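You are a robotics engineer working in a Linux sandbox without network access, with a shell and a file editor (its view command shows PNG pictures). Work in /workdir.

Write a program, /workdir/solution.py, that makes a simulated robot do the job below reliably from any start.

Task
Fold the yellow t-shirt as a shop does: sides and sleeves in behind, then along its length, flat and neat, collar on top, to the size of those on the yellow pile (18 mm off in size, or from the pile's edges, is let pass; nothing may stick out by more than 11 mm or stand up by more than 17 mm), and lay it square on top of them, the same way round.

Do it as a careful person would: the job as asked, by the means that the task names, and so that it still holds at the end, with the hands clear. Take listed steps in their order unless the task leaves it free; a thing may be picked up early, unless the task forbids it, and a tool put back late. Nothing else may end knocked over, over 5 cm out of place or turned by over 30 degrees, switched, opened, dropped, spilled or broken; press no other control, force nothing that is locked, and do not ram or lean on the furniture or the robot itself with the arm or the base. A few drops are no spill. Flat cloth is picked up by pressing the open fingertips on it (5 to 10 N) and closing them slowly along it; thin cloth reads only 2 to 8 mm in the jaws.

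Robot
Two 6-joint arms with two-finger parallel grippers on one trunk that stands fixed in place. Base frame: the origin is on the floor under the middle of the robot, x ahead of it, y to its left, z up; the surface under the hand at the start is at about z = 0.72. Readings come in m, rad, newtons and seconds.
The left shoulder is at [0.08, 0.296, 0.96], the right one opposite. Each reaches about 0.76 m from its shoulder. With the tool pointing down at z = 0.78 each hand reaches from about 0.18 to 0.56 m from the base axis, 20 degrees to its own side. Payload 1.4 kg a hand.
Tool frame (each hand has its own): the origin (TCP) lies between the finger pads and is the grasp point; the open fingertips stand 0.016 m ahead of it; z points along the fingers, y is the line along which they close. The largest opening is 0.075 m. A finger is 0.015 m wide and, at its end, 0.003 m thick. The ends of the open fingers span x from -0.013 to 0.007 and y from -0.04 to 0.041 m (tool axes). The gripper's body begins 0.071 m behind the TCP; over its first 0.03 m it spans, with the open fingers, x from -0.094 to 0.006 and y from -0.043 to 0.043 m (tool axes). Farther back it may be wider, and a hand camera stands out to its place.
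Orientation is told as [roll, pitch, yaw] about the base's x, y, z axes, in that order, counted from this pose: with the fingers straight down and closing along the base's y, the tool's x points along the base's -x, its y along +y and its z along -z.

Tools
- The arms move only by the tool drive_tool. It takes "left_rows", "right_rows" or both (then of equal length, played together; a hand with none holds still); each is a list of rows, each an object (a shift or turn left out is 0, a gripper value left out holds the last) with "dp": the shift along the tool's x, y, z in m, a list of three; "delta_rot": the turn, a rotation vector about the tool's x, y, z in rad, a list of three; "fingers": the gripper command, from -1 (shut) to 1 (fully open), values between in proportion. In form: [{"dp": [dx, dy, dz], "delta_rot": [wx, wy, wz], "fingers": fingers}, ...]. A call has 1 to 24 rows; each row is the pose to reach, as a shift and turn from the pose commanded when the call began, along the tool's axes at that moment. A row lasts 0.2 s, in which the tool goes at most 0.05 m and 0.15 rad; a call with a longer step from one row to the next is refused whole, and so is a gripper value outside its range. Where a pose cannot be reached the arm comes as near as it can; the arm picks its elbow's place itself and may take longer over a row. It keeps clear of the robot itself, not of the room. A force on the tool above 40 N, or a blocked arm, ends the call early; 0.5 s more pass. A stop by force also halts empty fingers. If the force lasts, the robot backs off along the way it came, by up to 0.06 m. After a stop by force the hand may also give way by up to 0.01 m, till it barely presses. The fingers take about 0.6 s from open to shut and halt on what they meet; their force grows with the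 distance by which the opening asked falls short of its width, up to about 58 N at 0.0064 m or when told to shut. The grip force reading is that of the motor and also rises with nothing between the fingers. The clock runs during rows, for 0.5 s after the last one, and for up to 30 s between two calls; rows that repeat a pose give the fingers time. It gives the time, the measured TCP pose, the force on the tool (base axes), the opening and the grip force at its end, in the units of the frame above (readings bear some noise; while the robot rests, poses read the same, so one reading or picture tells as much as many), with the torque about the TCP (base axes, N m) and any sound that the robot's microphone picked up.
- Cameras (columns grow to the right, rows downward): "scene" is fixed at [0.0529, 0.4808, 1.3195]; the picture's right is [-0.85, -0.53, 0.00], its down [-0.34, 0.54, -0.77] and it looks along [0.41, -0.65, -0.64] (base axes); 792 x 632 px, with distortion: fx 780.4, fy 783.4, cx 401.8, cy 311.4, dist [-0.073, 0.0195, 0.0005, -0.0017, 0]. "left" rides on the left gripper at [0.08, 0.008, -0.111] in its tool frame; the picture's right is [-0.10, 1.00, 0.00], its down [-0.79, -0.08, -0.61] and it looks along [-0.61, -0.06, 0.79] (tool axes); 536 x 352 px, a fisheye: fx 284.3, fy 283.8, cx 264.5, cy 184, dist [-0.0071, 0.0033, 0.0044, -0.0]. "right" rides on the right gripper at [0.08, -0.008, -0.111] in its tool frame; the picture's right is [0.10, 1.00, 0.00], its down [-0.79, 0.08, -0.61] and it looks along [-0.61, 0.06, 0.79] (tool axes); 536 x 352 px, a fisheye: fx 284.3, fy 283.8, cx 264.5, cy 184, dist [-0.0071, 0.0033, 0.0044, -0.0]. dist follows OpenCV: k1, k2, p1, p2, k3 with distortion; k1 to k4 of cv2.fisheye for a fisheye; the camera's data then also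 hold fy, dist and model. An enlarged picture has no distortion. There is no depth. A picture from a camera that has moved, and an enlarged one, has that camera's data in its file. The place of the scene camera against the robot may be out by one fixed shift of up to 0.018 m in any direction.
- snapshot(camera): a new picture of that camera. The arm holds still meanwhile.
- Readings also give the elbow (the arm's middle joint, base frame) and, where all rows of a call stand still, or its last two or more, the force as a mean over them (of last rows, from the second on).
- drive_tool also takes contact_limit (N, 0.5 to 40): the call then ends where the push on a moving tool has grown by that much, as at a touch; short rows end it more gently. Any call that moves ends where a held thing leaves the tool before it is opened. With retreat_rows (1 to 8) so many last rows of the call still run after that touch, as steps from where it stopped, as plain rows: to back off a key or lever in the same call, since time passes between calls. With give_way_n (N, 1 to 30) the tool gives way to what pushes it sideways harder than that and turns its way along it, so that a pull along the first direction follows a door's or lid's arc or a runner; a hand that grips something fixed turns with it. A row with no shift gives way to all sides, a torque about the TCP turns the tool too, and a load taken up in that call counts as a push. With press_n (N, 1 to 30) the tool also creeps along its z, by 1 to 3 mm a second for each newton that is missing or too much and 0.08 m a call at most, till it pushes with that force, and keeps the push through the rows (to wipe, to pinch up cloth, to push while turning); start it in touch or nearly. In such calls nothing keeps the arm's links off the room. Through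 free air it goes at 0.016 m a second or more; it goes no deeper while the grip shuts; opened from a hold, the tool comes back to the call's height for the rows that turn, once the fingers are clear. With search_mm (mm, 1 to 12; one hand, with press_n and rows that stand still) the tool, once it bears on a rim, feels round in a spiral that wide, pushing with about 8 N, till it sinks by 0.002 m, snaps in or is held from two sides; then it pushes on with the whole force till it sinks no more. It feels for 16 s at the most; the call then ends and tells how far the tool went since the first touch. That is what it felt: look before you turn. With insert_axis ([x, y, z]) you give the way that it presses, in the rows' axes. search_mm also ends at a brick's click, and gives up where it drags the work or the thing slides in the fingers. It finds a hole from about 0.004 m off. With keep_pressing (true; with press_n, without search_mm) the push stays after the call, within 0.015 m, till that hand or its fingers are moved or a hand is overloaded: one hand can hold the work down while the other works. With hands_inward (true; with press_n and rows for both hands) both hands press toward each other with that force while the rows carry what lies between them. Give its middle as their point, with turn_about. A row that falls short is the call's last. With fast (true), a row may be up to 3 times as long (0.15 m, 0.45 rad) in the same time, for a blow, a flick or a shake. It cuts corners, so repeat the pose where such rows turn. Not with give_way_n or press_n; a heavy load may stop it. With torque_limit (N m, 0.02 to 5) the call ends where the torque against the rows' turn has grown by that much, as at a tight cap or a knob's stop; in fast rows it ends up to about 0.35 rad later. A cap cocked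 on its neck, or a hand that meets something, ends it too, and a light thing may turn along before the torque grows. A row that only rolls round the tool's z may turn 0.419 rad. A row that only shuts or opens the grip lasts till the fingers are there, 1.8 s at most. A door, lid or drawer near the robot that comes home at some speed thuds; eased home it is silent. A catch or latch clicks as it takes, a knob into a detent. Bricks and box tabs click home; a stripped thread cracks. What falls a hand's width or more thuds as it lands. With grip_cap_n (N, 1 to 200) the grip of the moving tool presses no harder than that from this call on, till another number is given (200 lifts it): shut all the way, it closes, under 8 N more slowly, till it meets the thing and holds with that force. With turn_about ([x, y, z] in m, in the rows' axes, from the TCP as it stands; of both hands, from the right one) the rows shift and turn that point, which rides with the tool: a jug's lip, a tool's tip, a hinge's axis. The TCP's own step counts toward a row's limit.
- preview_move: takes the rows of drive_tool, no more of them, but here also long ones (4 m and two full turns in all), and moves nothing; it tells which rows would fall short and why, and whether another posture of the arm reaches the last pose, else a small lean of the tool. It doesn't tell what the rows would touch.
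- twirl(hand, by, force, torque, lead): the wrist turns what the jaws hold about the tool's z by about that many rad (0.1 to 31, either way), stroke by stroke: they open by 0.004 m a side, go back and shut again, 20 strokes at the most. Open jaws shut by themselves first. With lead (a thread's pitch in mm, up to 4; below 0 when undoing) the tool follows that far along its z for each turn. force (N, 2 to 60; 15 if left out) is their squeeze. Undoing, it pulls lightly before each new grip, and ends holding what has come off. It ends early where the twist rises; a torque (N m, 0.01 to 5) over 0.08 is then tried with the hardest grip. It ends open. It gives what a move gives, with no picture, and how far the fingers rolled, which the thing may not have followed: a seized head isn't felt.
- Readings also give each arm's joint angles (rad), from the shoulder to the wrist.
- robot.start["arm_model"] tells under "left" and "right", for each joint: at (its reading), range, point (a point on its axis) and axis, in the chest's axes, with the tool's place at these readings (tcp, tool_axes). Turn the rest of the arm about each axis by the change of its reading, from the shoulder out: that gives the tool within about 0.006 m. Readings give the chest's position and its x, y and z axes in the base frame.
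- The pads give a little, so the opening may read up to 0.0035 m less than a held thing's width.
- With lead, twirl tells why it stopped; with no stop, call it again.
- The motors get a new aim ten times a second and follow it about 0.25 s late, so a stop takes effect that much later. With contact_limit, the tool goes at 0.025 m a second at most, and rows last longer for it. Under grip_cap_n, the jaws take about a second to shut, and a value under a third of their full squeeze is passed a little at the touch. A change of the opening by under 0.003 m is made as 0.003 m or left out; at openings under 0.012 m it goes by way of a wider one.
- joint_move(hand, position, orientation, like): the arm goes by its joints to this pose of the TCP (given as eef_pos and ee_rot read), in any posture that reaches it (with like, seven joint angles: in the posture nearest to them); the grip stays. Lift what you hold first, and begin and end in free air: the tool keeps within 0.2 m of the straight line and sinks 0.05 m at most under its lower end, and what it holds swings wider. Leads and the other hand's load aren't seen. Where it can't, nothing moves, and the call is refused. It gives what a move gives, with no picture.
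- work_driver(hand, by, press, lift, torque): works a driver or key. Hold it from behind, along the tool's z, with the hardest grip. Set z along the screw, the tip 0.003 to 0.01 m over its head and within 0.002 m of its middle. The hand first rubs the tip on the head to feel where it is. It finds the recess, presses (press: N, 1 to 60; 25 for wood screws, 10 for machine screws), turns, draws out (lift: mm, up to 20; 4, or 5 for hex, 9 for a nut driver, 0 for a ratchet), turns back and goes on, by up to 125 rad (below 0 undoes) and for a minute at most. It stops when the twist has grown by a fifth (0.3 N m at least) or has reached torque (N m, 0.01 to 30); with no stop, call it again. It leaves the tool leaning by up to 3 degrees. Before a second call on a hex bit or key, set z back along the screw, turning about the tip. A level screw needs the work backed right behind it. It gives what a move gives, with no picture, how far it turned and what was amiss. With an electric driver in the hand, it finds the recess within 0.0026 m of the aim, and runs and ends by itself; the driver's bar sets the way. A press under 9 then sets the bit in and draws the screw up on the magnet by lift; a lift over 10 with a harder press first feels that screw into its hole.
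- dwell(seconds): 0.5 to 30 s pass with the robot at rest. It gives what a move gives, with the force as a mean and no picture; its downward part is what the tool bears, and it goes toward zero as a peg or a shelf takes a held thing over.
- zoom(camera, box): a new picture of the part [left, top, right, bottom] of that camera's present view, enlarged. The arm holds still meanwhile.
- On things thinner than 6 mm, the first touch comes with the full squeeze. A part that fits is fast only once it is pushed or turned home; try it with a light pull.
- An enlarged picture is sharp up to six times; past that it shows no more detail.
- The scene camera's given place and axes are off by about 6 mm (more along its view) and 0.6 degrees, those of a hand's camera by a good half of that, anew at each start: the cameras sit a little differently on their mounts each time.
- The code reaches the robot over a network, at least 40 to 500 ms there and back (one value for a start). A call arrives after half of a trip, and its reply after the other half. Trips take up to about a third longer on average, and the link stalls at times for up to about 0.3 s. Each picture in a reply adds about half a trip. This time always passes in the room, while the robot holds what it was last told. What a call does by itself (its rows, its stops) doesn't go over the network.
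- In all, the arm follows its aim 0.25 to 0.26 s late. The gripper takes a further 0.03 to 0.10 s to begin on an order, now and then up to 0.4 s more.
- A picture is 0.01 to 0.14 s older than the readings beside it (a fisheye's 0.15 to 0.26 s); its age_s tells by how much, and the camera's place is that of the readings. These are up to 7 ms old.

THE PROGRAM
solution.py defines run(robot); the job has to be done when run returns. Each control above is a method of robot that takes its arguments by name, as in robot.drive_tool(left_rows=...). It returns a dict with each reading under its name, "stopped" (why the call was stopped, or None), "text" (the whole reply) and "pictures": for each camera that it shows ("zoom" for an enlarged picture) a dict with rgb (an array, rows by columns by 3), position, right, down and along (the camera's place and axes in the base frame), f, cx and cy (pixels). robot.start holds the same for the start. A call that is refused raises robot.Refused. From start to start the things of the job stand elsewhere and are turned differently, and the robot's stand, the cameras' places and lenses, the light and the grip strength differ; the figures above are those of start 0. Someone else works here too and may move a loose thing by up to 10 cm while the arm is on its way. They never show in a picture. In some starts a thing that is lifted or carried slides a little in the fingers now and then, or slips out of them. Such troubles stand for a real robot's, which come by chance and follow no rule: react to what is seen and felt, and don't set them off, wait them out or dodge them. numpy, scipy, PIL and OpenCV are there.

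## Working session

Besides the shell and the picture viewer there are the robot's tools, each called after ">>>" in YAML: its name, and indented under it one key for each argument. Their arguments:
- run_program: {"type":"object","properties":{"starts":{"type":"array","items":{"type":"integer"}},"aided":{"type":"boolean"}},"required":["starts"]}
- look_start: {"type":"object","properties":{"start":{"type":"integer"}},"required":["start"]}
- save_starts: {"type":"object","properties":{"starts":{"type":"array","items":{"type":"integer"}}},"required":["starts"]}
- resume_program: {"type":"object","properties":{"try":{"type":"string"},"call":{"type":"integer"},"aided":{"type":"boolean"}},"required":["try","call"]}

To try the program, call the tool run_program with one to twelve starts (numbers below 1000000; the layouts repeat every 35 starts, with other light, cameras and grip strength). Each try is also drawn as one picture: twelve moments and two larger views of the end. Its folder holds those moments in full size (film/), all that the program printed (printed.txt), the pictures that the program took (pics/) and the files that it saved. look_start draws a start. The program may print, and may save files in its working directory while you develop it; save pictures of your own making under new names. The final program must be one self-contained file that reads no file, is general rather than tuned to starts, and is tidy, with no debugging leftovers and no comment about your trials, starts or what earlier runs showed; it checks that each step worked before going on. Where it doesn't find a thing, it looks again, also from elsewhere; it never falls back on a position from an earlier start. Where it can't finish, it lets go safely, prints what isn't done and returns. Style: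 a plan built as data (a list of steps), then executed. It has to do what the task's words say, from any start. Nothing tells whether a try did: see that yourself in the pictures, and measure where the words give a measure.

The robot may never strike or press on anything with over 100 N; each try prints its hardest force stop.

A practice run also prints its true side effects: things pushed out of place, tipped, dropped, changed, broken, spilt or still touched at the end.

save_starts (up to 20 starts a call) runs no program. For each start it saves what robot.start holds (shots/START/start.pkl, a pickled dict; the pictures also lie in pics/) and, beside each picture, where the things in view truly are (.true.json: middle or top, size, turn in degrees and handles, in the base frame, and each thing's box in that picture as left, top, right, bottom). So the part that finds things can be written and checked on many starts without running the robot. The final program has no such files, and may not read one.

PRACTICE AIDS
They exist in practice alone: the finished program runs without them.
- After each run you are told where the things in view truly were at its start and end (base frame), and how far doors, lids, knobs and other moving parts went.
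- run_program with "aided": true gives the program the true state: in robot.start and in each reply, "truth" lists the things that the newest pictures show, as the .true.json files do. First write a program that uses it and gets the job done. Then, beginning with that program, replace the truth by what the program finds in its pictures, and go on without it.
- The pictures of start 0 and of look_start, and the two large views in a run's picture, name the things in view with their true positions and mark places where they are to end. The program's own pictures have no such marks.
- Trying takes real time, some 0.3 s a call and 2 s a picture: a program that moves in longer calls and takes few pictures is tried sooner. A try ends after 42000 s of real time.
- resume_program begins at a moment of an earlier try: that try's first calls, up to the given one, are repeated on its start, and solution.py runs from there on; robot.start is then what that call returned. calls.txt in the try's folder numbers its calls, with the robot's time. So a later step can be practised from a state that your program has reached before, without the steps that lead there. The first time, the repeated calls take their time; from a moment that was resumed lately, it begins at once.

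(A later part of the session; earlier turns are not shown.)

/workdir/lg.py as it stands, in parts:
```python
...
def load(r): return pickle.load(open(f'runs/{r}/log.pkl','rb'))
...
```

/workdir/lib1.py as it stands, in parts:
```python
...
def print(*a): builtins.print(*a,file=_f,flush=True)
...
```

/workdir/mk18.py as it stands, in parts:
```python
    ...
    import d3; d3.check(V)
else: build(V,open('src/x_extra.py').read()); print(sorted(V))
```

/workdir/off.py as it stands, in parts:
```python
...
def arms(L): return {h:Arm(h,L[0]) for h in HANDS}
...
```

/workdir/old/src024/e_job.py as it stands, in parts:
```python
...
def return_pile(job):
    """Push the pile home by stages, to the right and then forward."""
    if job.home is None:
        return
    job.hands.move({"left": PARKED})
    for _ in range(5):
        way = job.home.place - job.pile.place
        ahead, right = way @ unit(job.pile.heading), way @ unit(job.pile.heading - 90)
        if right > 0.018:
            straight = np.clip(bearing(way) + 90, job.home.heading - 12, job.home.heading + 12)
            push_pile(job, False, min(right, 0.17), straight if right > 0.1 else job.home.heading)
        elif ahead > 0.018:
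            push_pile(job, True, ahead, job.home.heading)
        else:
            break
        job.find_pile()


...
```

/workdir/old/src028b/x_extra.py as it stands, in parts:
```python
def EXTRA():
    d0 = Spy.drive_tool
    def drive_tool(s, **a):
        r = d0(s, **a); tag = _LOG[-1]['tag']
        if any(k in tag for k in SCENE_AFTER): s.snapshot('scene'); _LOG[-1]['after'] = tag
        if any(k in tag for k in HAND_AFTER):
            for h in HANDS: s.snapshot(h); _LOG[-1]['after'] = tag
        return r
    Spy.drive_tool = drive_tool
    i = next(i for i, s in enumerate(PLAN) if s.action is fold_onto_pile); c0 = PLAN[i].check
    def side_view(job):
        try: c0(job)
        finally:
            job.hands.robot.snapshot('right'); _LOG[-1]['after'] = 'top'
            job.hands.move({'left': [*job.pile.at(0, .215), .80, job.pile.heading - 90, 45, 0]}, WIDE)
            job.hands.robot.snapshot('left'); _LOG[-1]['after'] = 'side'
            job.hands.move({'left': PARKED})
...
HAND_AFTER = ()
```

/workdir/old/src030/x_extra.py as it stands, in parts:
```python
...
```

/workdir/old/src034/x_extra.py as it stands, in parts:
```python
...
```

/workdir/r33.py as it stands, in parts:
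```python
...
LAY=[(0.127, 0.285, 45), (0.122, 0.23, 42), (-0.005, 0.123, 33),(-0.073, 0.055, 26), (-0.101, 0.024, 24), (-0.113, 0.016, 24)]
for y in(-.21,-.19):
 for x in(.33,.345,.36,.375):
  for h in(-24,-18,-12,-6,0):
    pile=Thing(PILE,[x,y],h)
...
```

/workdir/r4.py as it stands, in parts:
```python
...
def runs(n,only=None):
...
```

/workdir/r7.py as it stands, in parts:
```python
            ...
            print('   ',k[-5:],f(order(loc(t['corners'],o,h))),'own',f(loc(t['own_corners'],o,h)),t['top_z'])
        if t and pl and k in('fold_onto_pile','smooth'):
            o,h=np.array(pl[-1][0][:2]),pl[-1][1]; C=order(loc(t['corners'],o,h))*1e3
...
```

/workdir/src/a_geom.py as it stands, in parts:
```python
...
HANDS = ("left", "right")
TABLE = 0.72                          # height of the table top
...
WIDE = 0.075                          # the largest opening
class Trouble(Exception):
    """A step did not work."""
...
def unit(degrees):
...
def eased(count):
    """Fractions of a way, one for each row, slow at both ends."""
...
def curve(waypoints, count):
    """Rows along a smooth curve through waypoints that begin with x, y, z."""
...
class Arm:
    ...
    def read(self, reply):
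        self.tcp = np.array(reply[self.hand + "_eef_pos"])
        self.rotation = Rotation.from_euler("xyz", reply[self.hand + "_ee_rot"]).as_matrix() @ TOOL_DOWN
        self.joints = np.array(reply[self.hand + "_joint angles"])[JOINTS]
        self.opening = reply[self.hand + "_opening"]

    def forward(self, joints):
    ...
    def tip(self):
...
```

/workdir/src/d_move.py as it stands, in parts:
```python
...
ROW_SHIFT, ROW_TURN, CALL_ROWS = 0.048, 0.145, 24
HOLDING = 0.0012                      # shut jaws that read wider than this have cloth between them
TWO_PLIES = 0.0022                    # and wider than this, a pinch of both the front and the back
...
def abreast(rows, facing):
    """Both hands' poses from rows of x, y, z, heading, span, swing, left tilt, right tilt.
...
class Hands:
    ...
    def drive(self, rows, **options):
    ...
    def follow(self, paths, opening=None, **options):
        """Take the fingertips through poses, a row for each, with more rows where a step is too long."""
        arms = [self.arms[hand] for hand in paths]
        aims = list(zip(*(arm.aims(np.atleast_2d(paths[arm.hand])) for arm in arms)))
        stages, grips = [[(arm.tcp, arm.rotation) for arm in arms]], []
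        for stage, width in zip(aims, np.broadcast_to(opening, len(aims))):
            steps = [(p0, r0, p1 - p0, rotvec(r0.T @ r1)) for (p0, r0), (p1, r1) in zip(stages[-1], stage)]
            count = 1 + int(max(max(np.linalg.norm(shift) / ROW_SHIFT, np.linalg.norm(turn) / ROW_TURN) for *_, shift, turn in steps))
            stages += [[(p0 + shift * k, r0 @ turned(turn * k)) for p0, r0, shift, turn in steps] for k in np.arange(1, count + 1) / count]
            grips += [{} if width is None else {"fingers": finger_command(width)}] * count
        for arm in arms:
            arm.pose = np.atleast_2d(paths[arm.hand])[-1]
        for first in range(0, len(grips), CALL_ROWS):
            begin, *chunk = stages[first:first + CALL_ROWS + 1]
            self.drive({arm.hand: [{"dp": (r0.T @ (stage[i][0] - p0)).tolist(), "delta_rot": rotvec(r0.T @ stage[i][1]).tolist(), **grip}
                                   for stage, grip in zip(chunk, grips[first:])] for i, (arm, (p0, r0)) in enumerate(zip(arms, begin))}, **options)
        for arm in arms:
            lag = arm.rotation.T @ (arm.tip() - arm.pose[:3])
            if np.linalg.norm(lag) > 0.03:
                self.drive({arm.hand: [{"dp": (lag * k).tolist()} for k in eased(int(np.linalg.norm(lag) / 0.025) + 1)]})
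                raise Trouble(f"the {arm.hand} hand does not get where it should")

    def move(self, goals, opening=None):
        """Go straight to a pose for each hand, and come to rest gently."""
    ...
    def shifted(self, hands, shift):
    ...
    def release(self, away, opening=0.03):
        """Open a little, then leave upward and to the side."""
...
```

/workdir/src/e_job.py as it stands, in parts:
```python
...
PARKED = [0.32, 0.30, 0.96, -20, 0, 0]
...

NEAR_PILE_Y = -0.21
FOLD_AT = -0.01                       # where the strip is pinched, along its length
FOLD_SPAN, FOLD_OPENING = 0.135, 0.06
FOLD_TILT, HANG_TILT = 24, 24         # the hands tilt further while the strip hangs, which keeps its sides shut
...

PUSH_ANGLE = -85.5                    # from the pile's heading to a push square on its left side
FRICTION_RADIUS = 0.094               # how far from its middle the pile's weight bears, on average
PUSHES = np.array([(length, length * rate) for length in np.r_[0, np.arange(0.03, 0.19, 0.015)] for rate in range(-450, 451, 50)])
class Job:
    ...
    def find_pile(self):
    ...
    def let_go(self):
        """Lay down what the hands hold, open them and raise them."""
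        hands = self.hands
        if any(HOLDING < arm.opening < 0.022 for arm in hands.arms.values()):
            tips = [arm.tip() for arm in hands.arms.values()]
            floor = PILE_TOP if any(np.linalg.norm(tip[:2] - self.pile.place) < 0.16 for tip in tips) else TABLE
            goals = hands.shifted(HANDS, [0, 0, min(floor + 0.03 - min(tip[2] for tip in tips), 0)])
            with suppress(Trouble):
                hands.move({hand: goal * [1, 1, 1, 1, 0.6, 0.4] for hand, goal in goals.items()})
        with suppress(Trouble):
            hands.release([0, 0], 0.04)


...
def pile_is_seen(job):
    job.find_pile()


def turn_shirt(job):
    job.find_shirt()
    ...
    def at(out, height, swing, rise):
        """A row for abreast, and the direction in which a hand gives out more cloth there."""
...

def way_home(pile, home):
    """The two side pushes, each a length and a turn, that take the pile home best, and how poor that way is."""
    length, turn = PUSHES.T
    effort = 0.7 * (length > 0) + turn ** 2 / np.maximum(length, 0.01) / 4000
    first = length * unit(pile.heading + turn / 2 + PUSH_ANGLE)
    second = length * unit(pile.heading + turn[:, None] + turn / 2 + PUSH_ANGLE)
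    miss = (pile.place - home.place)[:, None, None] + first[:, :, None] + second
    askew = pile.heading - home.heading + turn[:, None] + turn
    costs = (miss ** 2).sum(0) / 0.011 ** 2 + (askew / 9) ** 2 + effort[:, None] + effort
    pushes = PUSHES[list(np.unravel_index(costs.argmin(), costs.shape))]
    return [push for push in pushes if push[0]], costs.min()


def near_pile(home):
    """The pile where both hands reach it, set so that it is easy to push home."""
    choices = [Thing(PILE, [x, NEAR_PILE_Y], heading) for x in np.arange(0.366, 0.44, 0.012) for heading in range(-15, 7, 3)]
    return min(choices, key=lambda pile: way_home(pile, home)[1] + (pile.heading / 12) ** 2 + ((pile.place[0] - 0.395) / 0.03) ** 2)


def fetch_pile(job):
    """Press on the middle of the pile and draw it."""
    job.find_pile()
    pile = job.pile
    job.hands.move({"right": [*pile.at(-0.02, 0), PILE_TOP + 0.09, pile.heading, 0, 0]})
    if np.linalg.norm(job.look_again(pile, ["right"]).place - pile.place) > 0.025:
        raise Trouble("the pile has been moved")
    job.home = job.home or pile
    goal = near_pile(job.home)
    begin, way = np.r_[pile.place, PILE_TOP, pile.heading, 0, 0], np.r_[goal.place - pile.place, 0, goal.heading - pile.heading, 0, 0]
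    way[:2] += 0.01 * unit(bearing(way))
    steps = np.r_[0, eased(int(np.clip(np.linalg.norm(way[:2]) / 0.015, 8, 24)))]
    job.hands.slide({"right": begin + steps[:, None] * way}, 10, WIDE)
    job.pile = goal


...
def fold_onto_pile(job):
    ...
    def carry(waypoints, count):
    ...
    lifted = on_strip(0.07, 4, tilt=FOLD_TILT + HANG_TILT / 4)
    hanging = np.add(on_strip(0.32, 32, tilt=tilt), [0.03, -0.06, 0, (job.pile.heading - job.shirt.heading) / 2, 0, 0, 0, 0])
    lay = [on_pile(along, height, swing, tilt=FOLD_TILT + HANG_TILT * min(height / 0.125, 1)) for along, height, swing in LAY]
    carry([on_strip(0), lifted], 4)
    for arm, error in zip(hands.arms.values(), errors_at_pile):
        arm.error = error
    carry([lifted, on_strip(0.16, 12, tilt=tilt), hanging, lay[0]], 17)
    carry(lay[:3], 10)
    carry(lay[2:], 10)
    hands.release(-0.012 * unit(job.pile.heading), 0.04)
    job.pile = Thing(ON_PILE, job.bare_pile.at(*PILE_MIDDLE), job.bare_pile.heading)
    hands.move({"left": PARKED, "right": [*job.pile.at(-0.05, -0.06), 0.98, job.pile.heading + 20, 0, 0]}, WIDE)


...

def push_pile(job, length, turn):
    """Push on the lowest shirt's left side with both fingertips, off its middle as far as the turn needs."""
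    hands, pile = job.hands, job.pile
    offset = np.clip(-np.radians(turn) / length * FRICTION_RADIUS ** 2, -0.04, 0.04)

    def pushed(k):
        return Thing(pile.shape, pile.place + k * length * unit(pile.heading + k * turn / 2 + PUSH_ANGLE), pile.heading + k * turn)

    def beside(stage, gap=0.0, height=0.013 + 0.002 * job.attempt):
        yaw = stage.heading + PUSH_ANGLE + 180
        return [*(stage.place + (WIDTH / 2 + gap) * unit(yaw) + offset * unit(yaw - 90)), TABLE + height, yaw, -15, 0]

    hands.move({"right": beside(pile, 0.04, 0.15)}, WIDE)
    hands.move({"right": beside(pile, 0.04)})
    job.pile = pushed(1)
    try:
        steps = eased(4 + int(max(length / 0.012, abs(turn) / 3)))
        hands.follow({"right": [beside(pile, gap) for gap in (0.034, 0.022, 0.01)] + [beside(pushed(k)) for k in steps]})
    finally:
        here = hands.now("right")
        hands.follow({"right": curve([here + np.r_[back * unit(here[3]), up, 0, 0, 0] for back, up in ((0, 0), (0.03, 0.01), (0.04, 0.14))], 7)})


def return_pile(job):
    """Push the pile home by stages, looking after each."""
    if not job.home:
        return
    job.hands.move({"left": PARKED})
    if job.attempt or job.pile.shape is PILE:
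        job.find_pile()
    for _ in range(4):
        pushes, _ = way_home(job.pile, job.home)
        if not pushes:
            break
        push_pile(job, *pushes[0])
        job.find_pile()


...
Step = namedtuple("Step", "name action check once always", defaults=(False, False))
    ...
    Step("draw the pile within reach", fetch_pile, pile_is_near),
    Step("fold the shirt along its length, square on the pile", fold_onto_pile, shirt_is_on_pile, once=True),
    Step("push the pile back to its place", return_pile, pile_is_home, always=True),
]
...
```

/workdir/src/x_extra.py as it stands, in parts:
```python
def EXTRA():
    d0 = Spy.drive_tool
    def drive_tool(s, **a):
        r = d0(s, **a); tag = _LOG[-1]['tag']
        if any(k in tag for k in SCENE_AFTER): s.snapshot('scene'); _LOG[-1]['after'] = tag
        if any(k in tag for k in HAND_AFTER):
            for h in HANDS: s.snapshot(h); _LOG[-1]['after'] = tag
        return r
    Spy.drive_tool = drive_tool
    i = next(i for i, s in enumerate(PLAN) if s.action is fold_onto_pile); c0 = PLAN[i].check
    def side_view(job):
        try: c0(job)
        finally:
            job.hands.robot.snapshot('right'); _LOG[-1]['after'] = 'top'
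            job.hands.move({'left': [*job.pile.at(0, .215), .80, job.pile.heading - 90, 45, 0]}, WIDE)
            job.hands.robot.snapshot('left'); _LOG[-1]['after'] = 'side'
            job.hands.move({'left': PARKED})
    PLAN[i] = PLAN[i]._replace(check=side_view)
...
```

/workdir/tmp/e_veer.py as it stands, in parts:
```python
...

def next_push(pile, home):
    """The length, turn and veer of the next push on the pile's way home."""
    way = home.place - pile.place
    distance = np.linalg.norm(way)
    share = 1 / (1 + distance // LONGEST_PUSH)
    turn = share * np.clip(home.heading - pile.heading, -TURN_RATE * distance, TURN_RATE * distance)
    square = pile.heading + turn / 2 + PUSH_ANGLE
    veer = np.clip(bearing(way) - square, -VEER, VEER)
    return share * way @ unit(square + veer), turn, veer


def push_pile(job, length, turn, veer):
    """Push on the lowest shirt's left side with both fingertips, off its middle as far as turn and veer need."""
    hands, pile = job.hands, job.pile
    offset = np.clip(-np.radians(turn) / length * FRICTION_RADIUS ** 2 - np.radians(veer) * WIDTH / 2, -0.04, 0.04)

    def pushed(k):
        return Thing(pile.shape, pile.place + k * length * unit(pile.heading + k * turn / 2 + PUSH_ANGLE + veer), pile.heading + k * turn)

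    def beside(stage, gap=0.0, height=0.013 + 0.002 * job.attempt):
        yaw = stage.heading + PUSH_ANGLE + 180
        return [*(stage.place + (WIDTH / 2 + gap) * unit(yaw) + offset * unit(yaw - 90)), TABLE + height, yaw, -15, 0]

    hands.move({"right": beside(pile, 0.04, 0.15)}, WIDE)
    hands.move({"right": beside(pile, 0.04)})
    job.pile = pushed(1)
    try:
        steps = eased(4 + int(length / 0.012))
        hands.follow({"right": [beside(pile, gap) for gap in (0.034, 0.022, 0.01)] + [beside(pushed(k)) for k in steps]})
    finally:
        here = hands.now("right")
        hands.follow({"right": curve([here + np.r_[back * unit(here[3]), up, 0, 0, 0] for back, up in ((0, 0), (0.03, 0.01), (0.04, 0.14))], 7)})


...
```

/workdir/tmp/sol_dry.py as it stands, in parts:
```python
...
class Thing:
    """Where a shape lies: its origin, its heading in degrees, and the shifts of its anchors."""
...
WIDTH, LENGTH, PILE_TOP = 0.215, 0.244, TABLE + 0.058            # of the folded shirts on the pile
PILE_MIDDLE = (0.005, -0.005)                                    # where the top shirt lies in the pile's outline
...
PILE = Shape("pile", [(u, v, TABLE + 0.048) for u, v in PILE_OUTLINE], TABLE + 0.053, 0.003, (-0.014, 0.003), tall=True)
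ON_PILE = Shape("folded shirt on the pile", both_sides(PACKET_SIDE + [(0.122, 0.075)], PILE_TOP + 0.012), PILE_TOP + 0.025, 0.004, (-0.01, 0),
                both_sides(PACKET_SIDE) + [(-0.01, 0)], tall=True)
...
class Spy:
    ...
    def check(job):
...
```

```bash
cd /workdir; grep -m1 -B12 -A8 "TROUBLE" runs/036_start1049/log.txt | grep -v "TRUTH" | cut -c1-230; python - <<'EOF'
from r4 import *
for n in('028','030','034','036'):
  for r in runs(n):
    L=load(r); o=[]
    for d in L:
        if d['tag'].startswith('fetch_pile/slide') and 'args' in d:
            o.append(f"{d['tag'][17:22]} z{(d['right_tip'][2]-.778)*1e3:.1f} F{d['right_force'][2]:.0f}"+(' STOP' if d['stopped'] else ''))
    print(r,*o[1:4],sep=' | ')
EOF
```

```text
49 fetch_pile/find_pile/find/move/follow 11 t=82.9 real=1862 
      r [ 0.2669 -0.3289  0.9624] off [ 0.4  0.1 -0.6] F [-0.7, 0.8, -1.0] 0.0748
  FIT 50 PILE [ 0.317  -0.3355] -7.1 [] 61 1.0 cpu 0.01
51 fetch_pile/move/follow 6 t=85.1 real=1869 
      r [ 0.2954 -0.3331  0.8691] off [-1.7 -0.   1.1] F [-0.9, -0.4, 1.3] 0.0748
  FIT 52 PILE [ 0.3228 -0.3358] -6.9 [] 35 0.95 cpu 0.01
53 fetch_pile/slide/move/follow 3 t=86.8 real=1875 
      r [ 0.3163 -0.3358  0.8472] off [-0.7 -0.3 -0.8] F [-1.9, 0.8, 0.0] 0.0748
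54 fetch_pile/slide/press/move/follow 5 t=88.5 real=1881 
      r [ 0.3199 -0.3339  0.78  ] off [2.9 1.6 2. ] F [0.4, -0.6, 7.1] 0.0748
55 fetch_pile/slide/press 4 t=90.2 real=1899 stopped in row 4 (right hand): the force on the tool passed its limit at 40 N (the readings are from after the stop); the commanded pose is now the measured one
      r [ 0.321  -0.3342  0.7785] off [4.  1.3 0.5] F [0.0, -0.6, 6.1] 0.0748
TROUBLE a move was stopped: stopped in row 4 (right hand): the force on the tool passed its limit at 40 N (the readings are from after the stop); the commanded pose is now the measured one
56 let_go/release/follow 6 t=92.2 real=1915 
      l [0.3038 0.2951 1.0311] off [ 0.6 -0.6  0.6] F [0.1, 1.2, -1.6] 0.04
      r [ 0.3198 -0.3347  0.8416] off [-1.3 -0.5 -1.9] F [-0.4, 0.6, -1.9] 0.0398
57 fetch_pile/find_pile/find/move/follow 7 t=94.3 real=1920 
      r [ 0.2686 -0.3301  0.9618] off [ 1.2 -0.8 -1.2] F [0.2, 0.1, 0.2] 0.0748
  FIT 58 PILE [ 0.3169 -0.3356] -7.0 [] 61 1.0 cpu 0.01
59 fetch_pile/move/follow 6 t=96.5 real=1929 
      r [ 0.2966 -0.332   0.8698] off [-0.5  1.1  1.8] F [-0.5, 0.2, 0.9] 0.0748
028_start3 | press z2.2 F2 | press z-2.0 F7 | follo z-1.0 F12
028_start4 | press z1.3 F2 | press z-1.9 F10 | follo z-1.8 F10
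028_start5 | press z0.7 F5 | press z-1.2 F12 | follo z-2.2 F9
028_start7 | press z3.4 F1 | press z-2.8 F7 | follo z-1.9 F12
028_start8 | press z1.8 F3 | press z-2.1 F10 | follo z-0.1 F9
028_start9 | press z1.9 F4 | press z-2.2 F10 | follo z-1.5 F12
028_start13 | press z0.1 F2 | press z-2.6 F9 | follo z-1.4 F10
028_start16 | press z1.2 F5 | press z-1.3 F10 | follo z2.4 F11
028_start26 | press z2.3 F1 | press z-1.2 F9 | follo z-2.3 F11
028_start29 | press z1.5 F3 | press z-2.0 F12 | follo z-1.5 F12
028_start30 | press z2.1 F5 | press z-1.9 F11 | follo z-0.7 F10
028_start34 | press z0.8 F1 | press z-1.7 F11 | follo z0.2 F8
030_start422 | press z2.9 F3 | press z-1.8 F9 | follo z-0.4 F13
030_start461 | press z2.6 F0 | press z-1.8 F10 | follo z-0.0 F14
030_start500 | press z1.7 F3 | press z-1.5 F8 | follo z0.6 F13
030_start537 | press z1.8 F5 | press z-2.2 F10 | follo z-0.2 F12
030_start574 | press z1.0 F4 | press z-1.7 F9 | follo z0.5 F11
030_start610 | press z1.2 F3 | press z-2.2 F10 | follo z-0.4 F12
030_start648 | press z1.6 F-1 | press z-1.6 F9 | follo z0.1 F12
030_start686 | press z2.1 F5 | press z-1.7 F11 | follo z-0.3 F12
030_start724 | press z2.5 F1 | press z-1.8 F9 | follo z-0.5 F12
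030_start760 | press z2.6 F2 | press z-1.4 F9 | follo z-0.8 F11
030_start801 | press z1.6 F5 | press z-2.6 F5 | follo z-1.6 F11
030_start837 | press z2.3 F2 | press z-2.2 F5 | follo z-1.0 F9
034_start422 | press z2.3 F4 | press z-1.0 F10 | follo z-0.3 F10
034_start461 | press z2.2 F0 | press z-1.7 F13 | follo z0.6 F15
034_start500 | press z1.9 F2 | press z-1.7 F13 | follo z0.8 F13
034_start537 | press z1.2 F6 | press z-2.4 F10 | follo z0.4 F11
034_start574 | press z1.8 F2 | press z-1.7 F8 | follo z0.4 F10
034_start610 | press z1.2 F3 | press z-2.4 F11 | follo z-0.3 F12
034_start648 | press z0.9 F8 | press z-2.2 F10 | follo z-0.3 F9
034_start686 | press z2.2 F3 | press z-1.6 F10 | follo z-0.2 F11
034_start724 | press z1.9 F3 | press z-2.2 F8 | follo z-1.4 F12
034_start760 | press z2.9 F3 | press z-2.1 F10 | follo z-0.9 F12
034_start801 | press z1.2 F3 | press z-2.0 F8 | follo z-1.7 F11
034_start837 | press z1.3 F2 | press z-2.5 F10 | follo z-0.6 F9
036_start1049 | press z2.0 F7 | press z0.5 F6 STOP | move/ z69.7 F2
036_start1066 | press z0.3 F7 | press z-1.3 F11 | follo z2.0 F12
036_start1090 | press z2.2 F4 | press z-0.5 F10 | follo z-0.6 F13
036_start1107 | press z1.9 F5 | press z-1.3 F10 | follo z1.0 F12
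036_start1153 | press z2.0 F3 | press z-1.5 F10 | follo z0.3 F10
036_start1155 | press z0.7 F5 | press z-1.8 F6 | follo z0.0 F5 STOP
036_start1218 | press z2.0 F5 | press z-1.4 F10 | follo z1.3 F11
036_start1228 | press z2.1 F2 | press z-2.8 F10 | follo z-0.7 F10
036_start1290 | press z1.7 F5 | press z-1.8 F8 | follo z-1.9 F11
036_start1302 | press z1.1 F4 | press z-3.1 F10 | follo z-1.4 F11
036_start1338 | press z2.2 F4 | press z-1.8 F9 | follo z0.2 F11
036_start1391 | press z1.6 F5 | press z-1.6 F10 | follo z-2.4 F11
```

```bash
cd /workdir; mkdir -p old/src036; cp src/*.py old/src036/; python - <<'EOF'
s=open('src/e_job.py').read()
def rep(a,b):
    global s
    assert s.count(a)==1,a
    s=s.replace(a,b)
rep('''PUSH_ANGLE = -85.5                    # from the pile's heading to a push square on its left side
''','''Side = namedtuple("Side", "angle depth height tilt")     # of a push square on the pile, from its heading and its middle
LEFT_SIDE, FAR_END = Side(-85.5, WIDTH / 2, 0.013, -15), Side(-180, LENGTH / 2 + 0.005, 0.026, -8)
''')
rep('''        with suppress(Trouble):
            hands.release([0, 0], 0.04)
''','''        with suppress(Trouble):
            hands.release([0, 0], 0.04)
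        with suppress(Trouble):
            hands.move({hand: goal * [1, 1, 1, 1, 1, 0] for hand, goal in hands.shifted(HANDS, [0, 0, 0.02]).items()})
''')
a=s.index("def way_home("); b=s.index("def fetch_pile(")
s=s[:a]+'''def near_pile(home):
    """The pile where both hands reach it clear of the robot's body, turned toward its way home."""
    x = np.clip(home.place[0], 0.392, 0.425)
    return Thing(PILE, [x, NEAR_PILE_Y], np.clip(home.heading / 3 + 200 * max(home.place[0] - x, 0) - 1, -4, 6))


'''+s[b:]
rep('''    job.find_pile()
    job.bare_pile = job.pile
    if np.linalg.norm(job.pile.place - near_pile(job.home).place) > 0.025:
''','''    job.find_pile()
    job.bare_pile, goal = job.pile, near_pile(job.home)
    if np.linalg.norm(job.pile.place - goal.place) > 0.02 or abs(job.pile.heading - goal.heading) > 7:
''')
rep('''    carry(lay[2:], 10)
    hands.release(-0.012 * unit(job.pile.heading), 0.04)
    job.pile = Thing(ON_PILE, job.bare_pile.at(*PILE_MIDDLE), job.bare_pile.heading)
    hands.move({"left": PARKED,''','''    hands.follow(abreast(curve(lay[2:], 10), facing=True))
    job.pile = Thing(ON_PILE, job.bare_pile.at(*PILE_MIDDLE), job.bare_pile.heading)


def hands_are_down(job):
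    if any(arm.tip()[2] > PILE_TOP + 0.04 for arm in job.hands.arms.values()):
        raise Trouble("the hands have not come down on the pile")


def leave_shirt(job):
    if not job.attempt:
        job.hands.release(-0.012 * unit(job.pile.heading), 0.04)
    job.hands.move({"left": PARKED,''')
a=s.index("def push_pile("); b=s.index("    job.pile = pushed(1)")
s=s[:a]+'''def next_push(pile, home):
    """The side, length and turn of the next push on the pile's way home; the length is 0 when it is there.

    A pile that stands too far out is drawn in by its far end. Else the best pair of side pushes is sought."""
    away = pile.place - home.place
    if away[0] > 0.025 and np.linalg.norm(pile.place - RIGHT_SHOULDER) < 0.335:
        return FAR_END, away[0], 0
    length, turn = PUSHES.T
    effort = 0.7 * (length > 0) + turn ** 2 / np.maximum(length, 0.01) / 4000
    first = length * unit(pile.heading + turn / 2 + LEFT_SIDE.angle)
    second = length * unit(pile.heading + turn[:, None] + turn / 2 + LEFT_SIDE.angle)
    miss = away[:, None, None] + first[:, :, None] + second
    askew = pile.heading - home.heading + turn[:, None] + turn
    costs = (miss ** 2).sum(0) / 0.011 ** 2 + (askew / 8) ** 2 + effort[:, None] + effort
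    one, two = PUSHES[list(np.unravel_index(costs.argmin(), costs.shape))]
    return LEFT_SIDE, *(one if one[0] else two)


def push_pile(job, side, length, turn):
    """Push low on a side of the pile with both fingertips, off its middle as far as the turn needs."""
    hands, pile = job.hands, job.pile
    offset = np.clip(-np.radians(turn) / length * FRICTION_RADIUS ** 2, -0.04, 0.04)

    def pushed(k):
        return Thing(pile.shape, pile.place + k * length * unit(pile.heading + k * turn / 2 + side.angle), pile.heading + k * turn)

    def beside(stage, gap=0.0, height=side.height + 0.002 * job.attempt):
        yaw = stage.heading + side.angle + 180
        return [*(stage.place + (side.depth + gap) * unit(yaw) + offset * unit(yaw - 90)), TABLE + height, yaw, side.tilt, 0]

    hands.move({"right": beside(pile, 0.04, 0.15)}, WIDE)
    hands.move({"right": beside(pile, 0.04)})
'''+s[b:]
rep("4 + int(length / 0.012)" if "4 + int(length / 0.012)" in s else "4 + int(max(length / 0.012, abs(turn) / 3))","4 + int(max(length / 0.012, abs(turn) / 3))")
rep('''    for _ in range(4):
        pushes, _ = way_home(job.pile, job.home)
        if not pushes:
            break
        push_pile(job, *pushes[0])
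''','''    for _ in range(5):
        side, length, turn = next_push(job.pile, job.home)
        if not length:
            break
        push_pile(job, side, length, turn)
''')
rep('''fold_onto_pile, shirt_is_on_pile, once=True),
''','''fold_onto_pile, hands_are_down, once=True),
    Step("leave it lying square on the pile, the hands clear", leave_shirt, shirt_is_on_pile, once=True),
''')
rep("NEAR_PILE_Y = -0.21\n","NEAR_PILE_Y = -0.21\nRIGHT_SHOULDER = np.array([0.08, -0.296])\n")
open('src/e_job.py','w').write(s)
s=open('src/d_move.py').read()
rep('''            if np.linalg.norm(lag) > 0.03:
                self.drive({arm.hand: [{"dp": (lag * k).tolist()} for k in eased(int(np.linalg.norm(lag) / 0.025) + 1)]})
''','''            if np.linalg.norm(lag) > 0.03:
                if arm.force > BLOCKED:
                    self.drive({arm.hand: [{"dp": (lag * k).tolist()} for k in eased(int(np.linalg.norm(lag) / 0.025) + 1)]})
''')
rep('''HOLDING = 0.0012 ''','''BLOCKED = 15                          # a hand that lags under more force than this has met something, and backs off
HOLDING = 0.0012 ''')
open('src/d_move.py','w').write(s)
s=open('src/a_geom.py').read()
rep('''        self.opening = reply[self.hand + "_opening"]
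''','''        self.opening, self.force = reply[self.hand + "_opening"], np.linalg.norm(reply[self.hand + "_force"])
''')
open('src/a_geom.py','w').write(s)
s=open('src/x_extra.py').read()
rep("s.action is fold_onto_pile","s.action is leave_shirt")
open('src/x_extra.py','w').write(s)
for f in('r7.py',):
    s=open(f).read(); s=s.replace("if t and pl and k in('fold_onto_pile','smooth'):","if t and pl and k==('leave_shirt' if any(x[0]=='leave_shirt' for x in T) else 'fold_onto_pile'):"); open(f,'w').write(s)
EOF
cat r14.py; cat src/x_ghost.py mk17.py; python -c "import d3; d3.check({s:{} for s in (34,16,26,3,5)})"; sed -i 's/for y in(-.21,-.19)/for y in(-.21,)/; s/for x in(.33,.345,.36,.375)/for x in(.375,.392,.41,.425,.44)/; s/for h in(-24,-18,-12,-6,0)/for h in(-8,-4,0,6,10)/' r33.py; python r33.py
```

```text
"""python r14.py RUN [starts]: side views, rectified onto the vertical plane through the pile's axis"""
from r4 import *
ims=[]
for r in runs(sys.argv[1],sys.argv[2:]):
    L=load(r); A=arms(L); T=[x for x in truths(r) if x[0]=='fold_onto_pile']
    if not T: continue
    k,t,pl=T[0]; o,h=np.array(pl[-1][0][:2]),pl[-1][1]
    for i,d in enumerate(L):
        if d.get('after')=='side':
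            p=pic(A,d); F=[F for e in L[:i] for F in e.get('fits',[]) if any(hh=='left' for hh,_ in F['errors'])][-1]
            p.error=[e for hh,e in F['errors'] if hh=='left'][-1]
            u,z=np.meshgrid(np.arange(-.16,.16,.0006),np.arange(.85,.70,-.0006))
            xy=o+u[...,None]*unit(h)+.085*unit(h+90)
            px=p.pixels(np.dstack([xy,z])).astype(np.float32)
            im=cv2.remap(np.ascontiguousarray(d['pictures']['left']['rgb']),px,None,cv2.INTER_CUBIC)
            im=np.clip(im*(200/np.percentile(im,90)),0,255).astype(np.uint8)
            ims.append(lab(im,f"{r[9:]} {t['top_z']}"))
grid(ims,3)
def EXTRA():
    global fit, search
    real = [True]; f0, s0, l0 = fit, search, Hands.look
    def fit(p, g, *a, **k):
        if real[0]: return f0(p, g, *a, **k)
        g.edge_count, g.agreement = 300, 1.; return g
    def search(p, shape, area, hs): return s0(p, shape, area, hs) if real[0] else Thing(shape, [(area[0]+area[1])/2, (area[2]+area[3])/2], np.mean(hs))
    Hands.look = lambda s, hands=HANDS: l0(s, hands) if real[0] else []
    def seen(job): pile_is_seen(job); real[0] = False
    PLAN[0] = PLAN[0]._replace(check=seen)
    Hands.check_hold = lambda s, *a: None
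    Hands.press = lambda s, poses, force, opening, *a: s.move(poses, opening)
    Hands.pinch = lambda s, poses, opening, *a: s.move(poses, 0.004)
    globals()['mark'] = lambda *a: None
    w0 = Hands.follow
    def follow(s, paths, opening=None, **o):
        paths = {h: np.atleast_2d(p).copy() for h, p in paths.items()}; rows = {}
        if min(p[:, 2].min() for p in paths.values()) < .83:
            for h, p in paths.items():
                arm = s.arms[h]; rows[h + '_rows'] = [{'dp': (arm.rotation.T @ (q - arm.tcp)).tolist(), 'delta_rot': rotvec(arm.rotation.T @ R).tolist()} for q, R in arm.aims(p[-24:])]
            try: t = s.robot.r.preview_move(**rows)['text'].replace('\n', ' ')
            except s.robot.Refused as e: t = 'REF ' + str(e)
            note('PREV', _where(), t)
        for p in paths.values(): p[:, 2] = np.maximum(p[:, 2], np.where(p[:, 1] < -.24, .81, .757))
        try: w0(s, paths, opening)
        except Trouble: pass
    Hands.follow = follow
from build import *
build({None:{}},open('src/x_ghost.py').read())
34 34 clock 149 cpu 2.9 []
     ORI right return_pile/push_pile/move/follow/<genexpr>/_aims 20 [ 0.56 -0.22  0.87 -3.   -8.    0.  ]
     ORI right return_pile/push_pile/move/follow/<genexpr>/_aims 20 [ 0.56 -0.22  0.86 -3.   -8.    0.  ]
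     ORI right return_pile/push_pile/follow/<genexpr>/_aims 13 [ 0.55 -0.22  0.75 -3.   -8.    0.  ]
16 16 clock 164 cpu 3.1 []
     ORI right return_pile/push_pile/move/follow/<genexpr>/_aims 21 [ 0.56 -0.2   0.87  4.33 -8.    0.  ]
     ORI right return_pile/push_pile/move/follow/<genexpr>/_aims 21 [ 0.56 -0.2   0.86  4.33 -8.    0.  ]
     ORI right return_pile/push_pile/follow/<genexpr>/_aims 14 [ 0.55 -0.2   0.75  4.33 -8.    0.  ]
     ORI right return_pile/push_pile/follow/<genexpr>/_aims 14 [ 0.52 -0.2   0.89  4.33 -8.    0.  ]
     ORI right return_pile/find_pile/find/move/follow/<genexpr>/_aims 13 [ 0.52 -0.2   0.89  4.33 -7.82  0.  ]
26 26 clock 155 cpu 2.8 []
     ORI right turn_shirt/turn/slide/move/follow/<genexpr>/_aims 10 [ 0.5  -0.03  0.8  13.    0.    0.  ]
     ORI right side_is_in_reach/find_shirt/find/move/follow/<genexpr>/_aims 10 [ 0.5  -0.03  0.8  13.16  0.    0.  ]
3 3 clock 164 cpu 2.8 []
     ORI left turn_shirt/turn/slide/move/follow/<genexpr>/_aims 26 [  0.61   0.08   0.8  -48.14   0.     0.  ]
     ORI left turn_shirt/turn/slide/press/move/follow/<genexpr>/_aims 25 [  0.61   0.08   0.79 -48.14   0.     0.  ]
     ORI left turn_shirt/turn/slide/follow/<genexpr>/_aims 23 [  0.61   0.09   0.73 -47.05   0.     0.  ]
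     ORI right return_pile/find_pile/find/move/follow/<genexpr>/_aims 13 [ 0.43 -0.55  0.99 -2.25  0.    0.  ]
5 5 clock 167 cpu 2.3 []
     ORI right return_pile/push_pile/move/follow/<genexpr>/_aims 21 [ 0.56 -0.2   0.87  3.67 -8.    0.  ]
     ORI right return_pile/push_pile/move/follow/<genexpr>/_aims 21 [ 0.56 -0.2   0.86  3.67 -8.    0.  ]
     ORI right return_pile/push_pile/follow/<genexpr>/_aims 14 [ 0.55 -0.2   0.75  3.67 -8.    0.  ]
     ORI right return_pile/find_pile/find/move/follow/<genexpr>/_aims 12 [ 0.48 -0.2   0.89  3.67 -7.47  0.  ]
-0.21 0.375   -8  l [1 0 0 0 0 0 0] [ 68  34 108   2  95 -37]  r [0 0 0 0 0 0 2] [  0 -26 171  10  66 -83]
-0.21 0.375   -4  l [0 0 0 0 0 0 0] [ 70  36 106   4  99 -32]  r [0 0 0 0 0 0 0] [ -6 -24 171  10  62 -92]
-0.21 0.375    0  l [0 0 0 0 0 0 0] [ 72  37 103   6 102 -28]  r [0 0 0 2 0 0 0] [ -11  -19  168   13   59 -102]
-0.21 0.375    6  l [0 0 0 0 0 0 0] [ 74  40  97  11 106 -21]  r [0 0 1 8 2 0 0] [ -17  -11  162   18   56 -116]
-0.21 0.375   10  l [0 0 0 0 0 0 0] [ 75  43  92  14 109 -16]  r [ 0  3  3 11  6  4  4] [ -17  -10  160   19   58 -116]
-0.21 0.392   -8  l [3 0 0 0 0 0 0] [ 66  35 106   3  94 -39]  r [0 0 0 0 0 0 0] [  0 -21 170   3  66 -82]
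-0.21 0.392   -4  l [2 0 0 0 0 0 0] [ 68  37 104   5  97 -34]  r [0 0 0 0 0 0 0] [ -5 -18 168   6  62 -91]
-0.21 0.392    0  l [1 0 0 0 0 0 0] [ 70  38 101   7 100 -29]  r [0 0 0 1 0 0 0] [ -10  -14  165   10   59 -101]
-0.21 0.392    6  l [0 0 0 0 0 0 0] [ 72  41  95  11 105 -23]  r [0 0 0 7 1 0 0] [ -15   -7  160   16   56 -114]
-0.21 0.392   10  l [0 0 0 0 0 0 0] [ 73  43  91  14 108 -18]  r [ 0  3  3 10  5  3  3] [ -16   -5  157   18   57 -116]
-0.21 0.41   -8  l [6 2 0 0 0 0 0] [ 64  37 104   4  93 -41]  r [0 0 0 0 0 0 0] [  0 -15 167   0  66 -82]
-0.21 0.41   -4  l [5 0 0 0 0 0 0] [ 66  38 102   5  96 -36]  r [0 0 0 0 0 0 0] [ -5 -12 165   4  63 -91]
-0.21 0.41    0  l [3 0 0 0 0 0 0] [ 67  39  99   7  99 -31]  r [0 0 0 0 0 0 0] [ -9  -9 162   8  60 -99]
-0.21 0.41    6  l [2 0 0 0 0 0 0] [ 70  42  94  11 104 -24]  r [0 0 0 6 0 0 0] [ -14   -3  156   14   57 -112]
-0.21 0.41   10  l [1 0 0 0 0 0 0] [ 71  44  89  15 107 -20]  r [0 2 3 9 4 2 2] [ -15   -1  153   17   57 -116]
-0.21 0.425   -8  l [8 4 0 0 0 0 0] [ 62  38 102   5  92 -42]  r [0 0 0 0 0 0 0] [  0 -10 164  -1  66 -82]
-0.21 0.425   -4  l [7 2 0 0 0 0 0] [ 64  39 100   6  95 -37]  r [0 0 0 0 0 0 0] [ -4  -8 162   2  63 -90]
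-0.21 0.425    0  l [6 0 0 0 0 0 0] [ 66  40  97   8  98 -33]  r [0 0 0 0 0 0 0] [ -8  -5 159   6  60 -99]
-0.21 0.425    6  l [4 0 0 0 0 0 0] [ 68  43  92  12 103 -26]  r [0 0 0 5 0 0 0] [ -13    0  153   13   57 -111]
-0.21 0.425   10  l [3 0 0 0 0 0 0] [ 69  45  87  15 106 -21]  r [0 2 2 9 4 1 1] [ -15    3  150   17   56 -116]
-0.21 0.44   -8  l [10  7  2  0  0  0  0] [ 61  39 100   6  91 -44]  r [0 0 0 0 0 0 0] [  0  -6 161  -2  66 -82]
-0.21 0.44   -4  l [9 4 0 0 0 0 0] [ 62  40  98   7  94 -39]  r [0 0 0 0 0 0 0] [ -4  -4 159   2  63 -90]
-0.21 0.44    0  l [8 2 0 0 0 0 0] [ 64  42  95   9  97 -34]  r [0 0 0 0 0 0 0] [ -8  -2 156   6  60 -98]
-0.21 0.44    6  l [6 0 0 0 0 0 0] [ 66  44  90  12 102 -27]  r [0 0 0 4 0 0 0] [ -12    3  150   13   57 -110]
-0.21 0.44   10  l [5 0 0 0 0 0 0] [ 67  46  86  15 105 -23]  r [0 2 2 8 3 1 0] [ -14    6  146   17   56 -116]
[[-144.  -84.   41.  -84.    6. -116.]
 [ 169.  114.  171.   84.  174.  116.]]
```

```bash
cd /workdir; ls; wc -l src/*; cat build.py; cat mk16.py
```

```text
build.py
cal1.py
cal2.py
cal3.py
cal4.py
cal5.py
cam.py
d2.py
d3.py
dry.py
e1.py
e2.py
e3.py
e4.py
e5.py
e6.py
e7.py
fake.py
kin.py
lg.py
lib0.py
lib1.py
lib2.py
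mk10.py
mk11.py
mk12.py
mk13.py
mk14.py
mk15.py
mk16.py
mk17.py
mk18.py
mk19.py
mk5.py
mk6.py
mk7.py
mk8.py
mk9.py
mkvar.py
mont.py
off.py
old
p1.py
p2.py
p3.py
pics
pl1.py
pl2.py
r1.py
r10.py
r11.py
r12.py
r13.py
r14.py
r15.py
r16.py
r17.py
r17b.py
r18.py
r19.py
r2.py
r20.py
r20b.py
r21.py
r22.py
r23.py
r24.py
r25.py
r26.py
r27.py
r28.py
r29.py
r3.py
r30.py
r31.py
r32.py
r33.py
r34.py
r35.py
r36.py
r4.py
r5.py
r6.py
r7.py
r7old.py
r8.py
r9.py
rep.py
runs
seg.py
shots
solution.py
src
start0
t1.py
t10.py
t11.py
t12.py
t13.py
t2.py
t3.py
t4.py
t5.py
t6.py
t7.py
t8.py
t9.py
tfake.py
tmp
truths.py
v
vis0.py
w1.py
  171 src/a_geom.py
  202 src/b_vision.py
   27 src/c_shapes.py
  124 src/d_move.py
  411 src/e_job.py
   20 src/x_extra.py
   27 src/x_ghost.py
   66 src/z_dev.py
 1048 total
from cam import truth
PARTS=['a_geom','b_vision','c_shapes','d_move','e_job']
def source(): return ''.join(open(f'/workdir/src/{p}.py').read().rstrip('\n')+'\n' for p in PARTS)
def build(V=None,extra='',out='solution.py'):
    s=source()
    if V is not None:
        K={}
        for k,v in V.items():
            if k is None: K[None]=v; continue
            c=[x for x in truth(k%35) if 'neck' in x][0]['centre']; K[round(c[0],3),round(c[1],3)]=v
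        assert len(K)==len(V)
        s+=open('/workdir/src/z_dev.py').read()+'VAR='+repr(K)+'\n'+extra
    open('/workdir/'+out,'w').write(s)
if __name__=='__main__': build()
from build import *
build({None:{}},open('src/x_extra.py').read())
```

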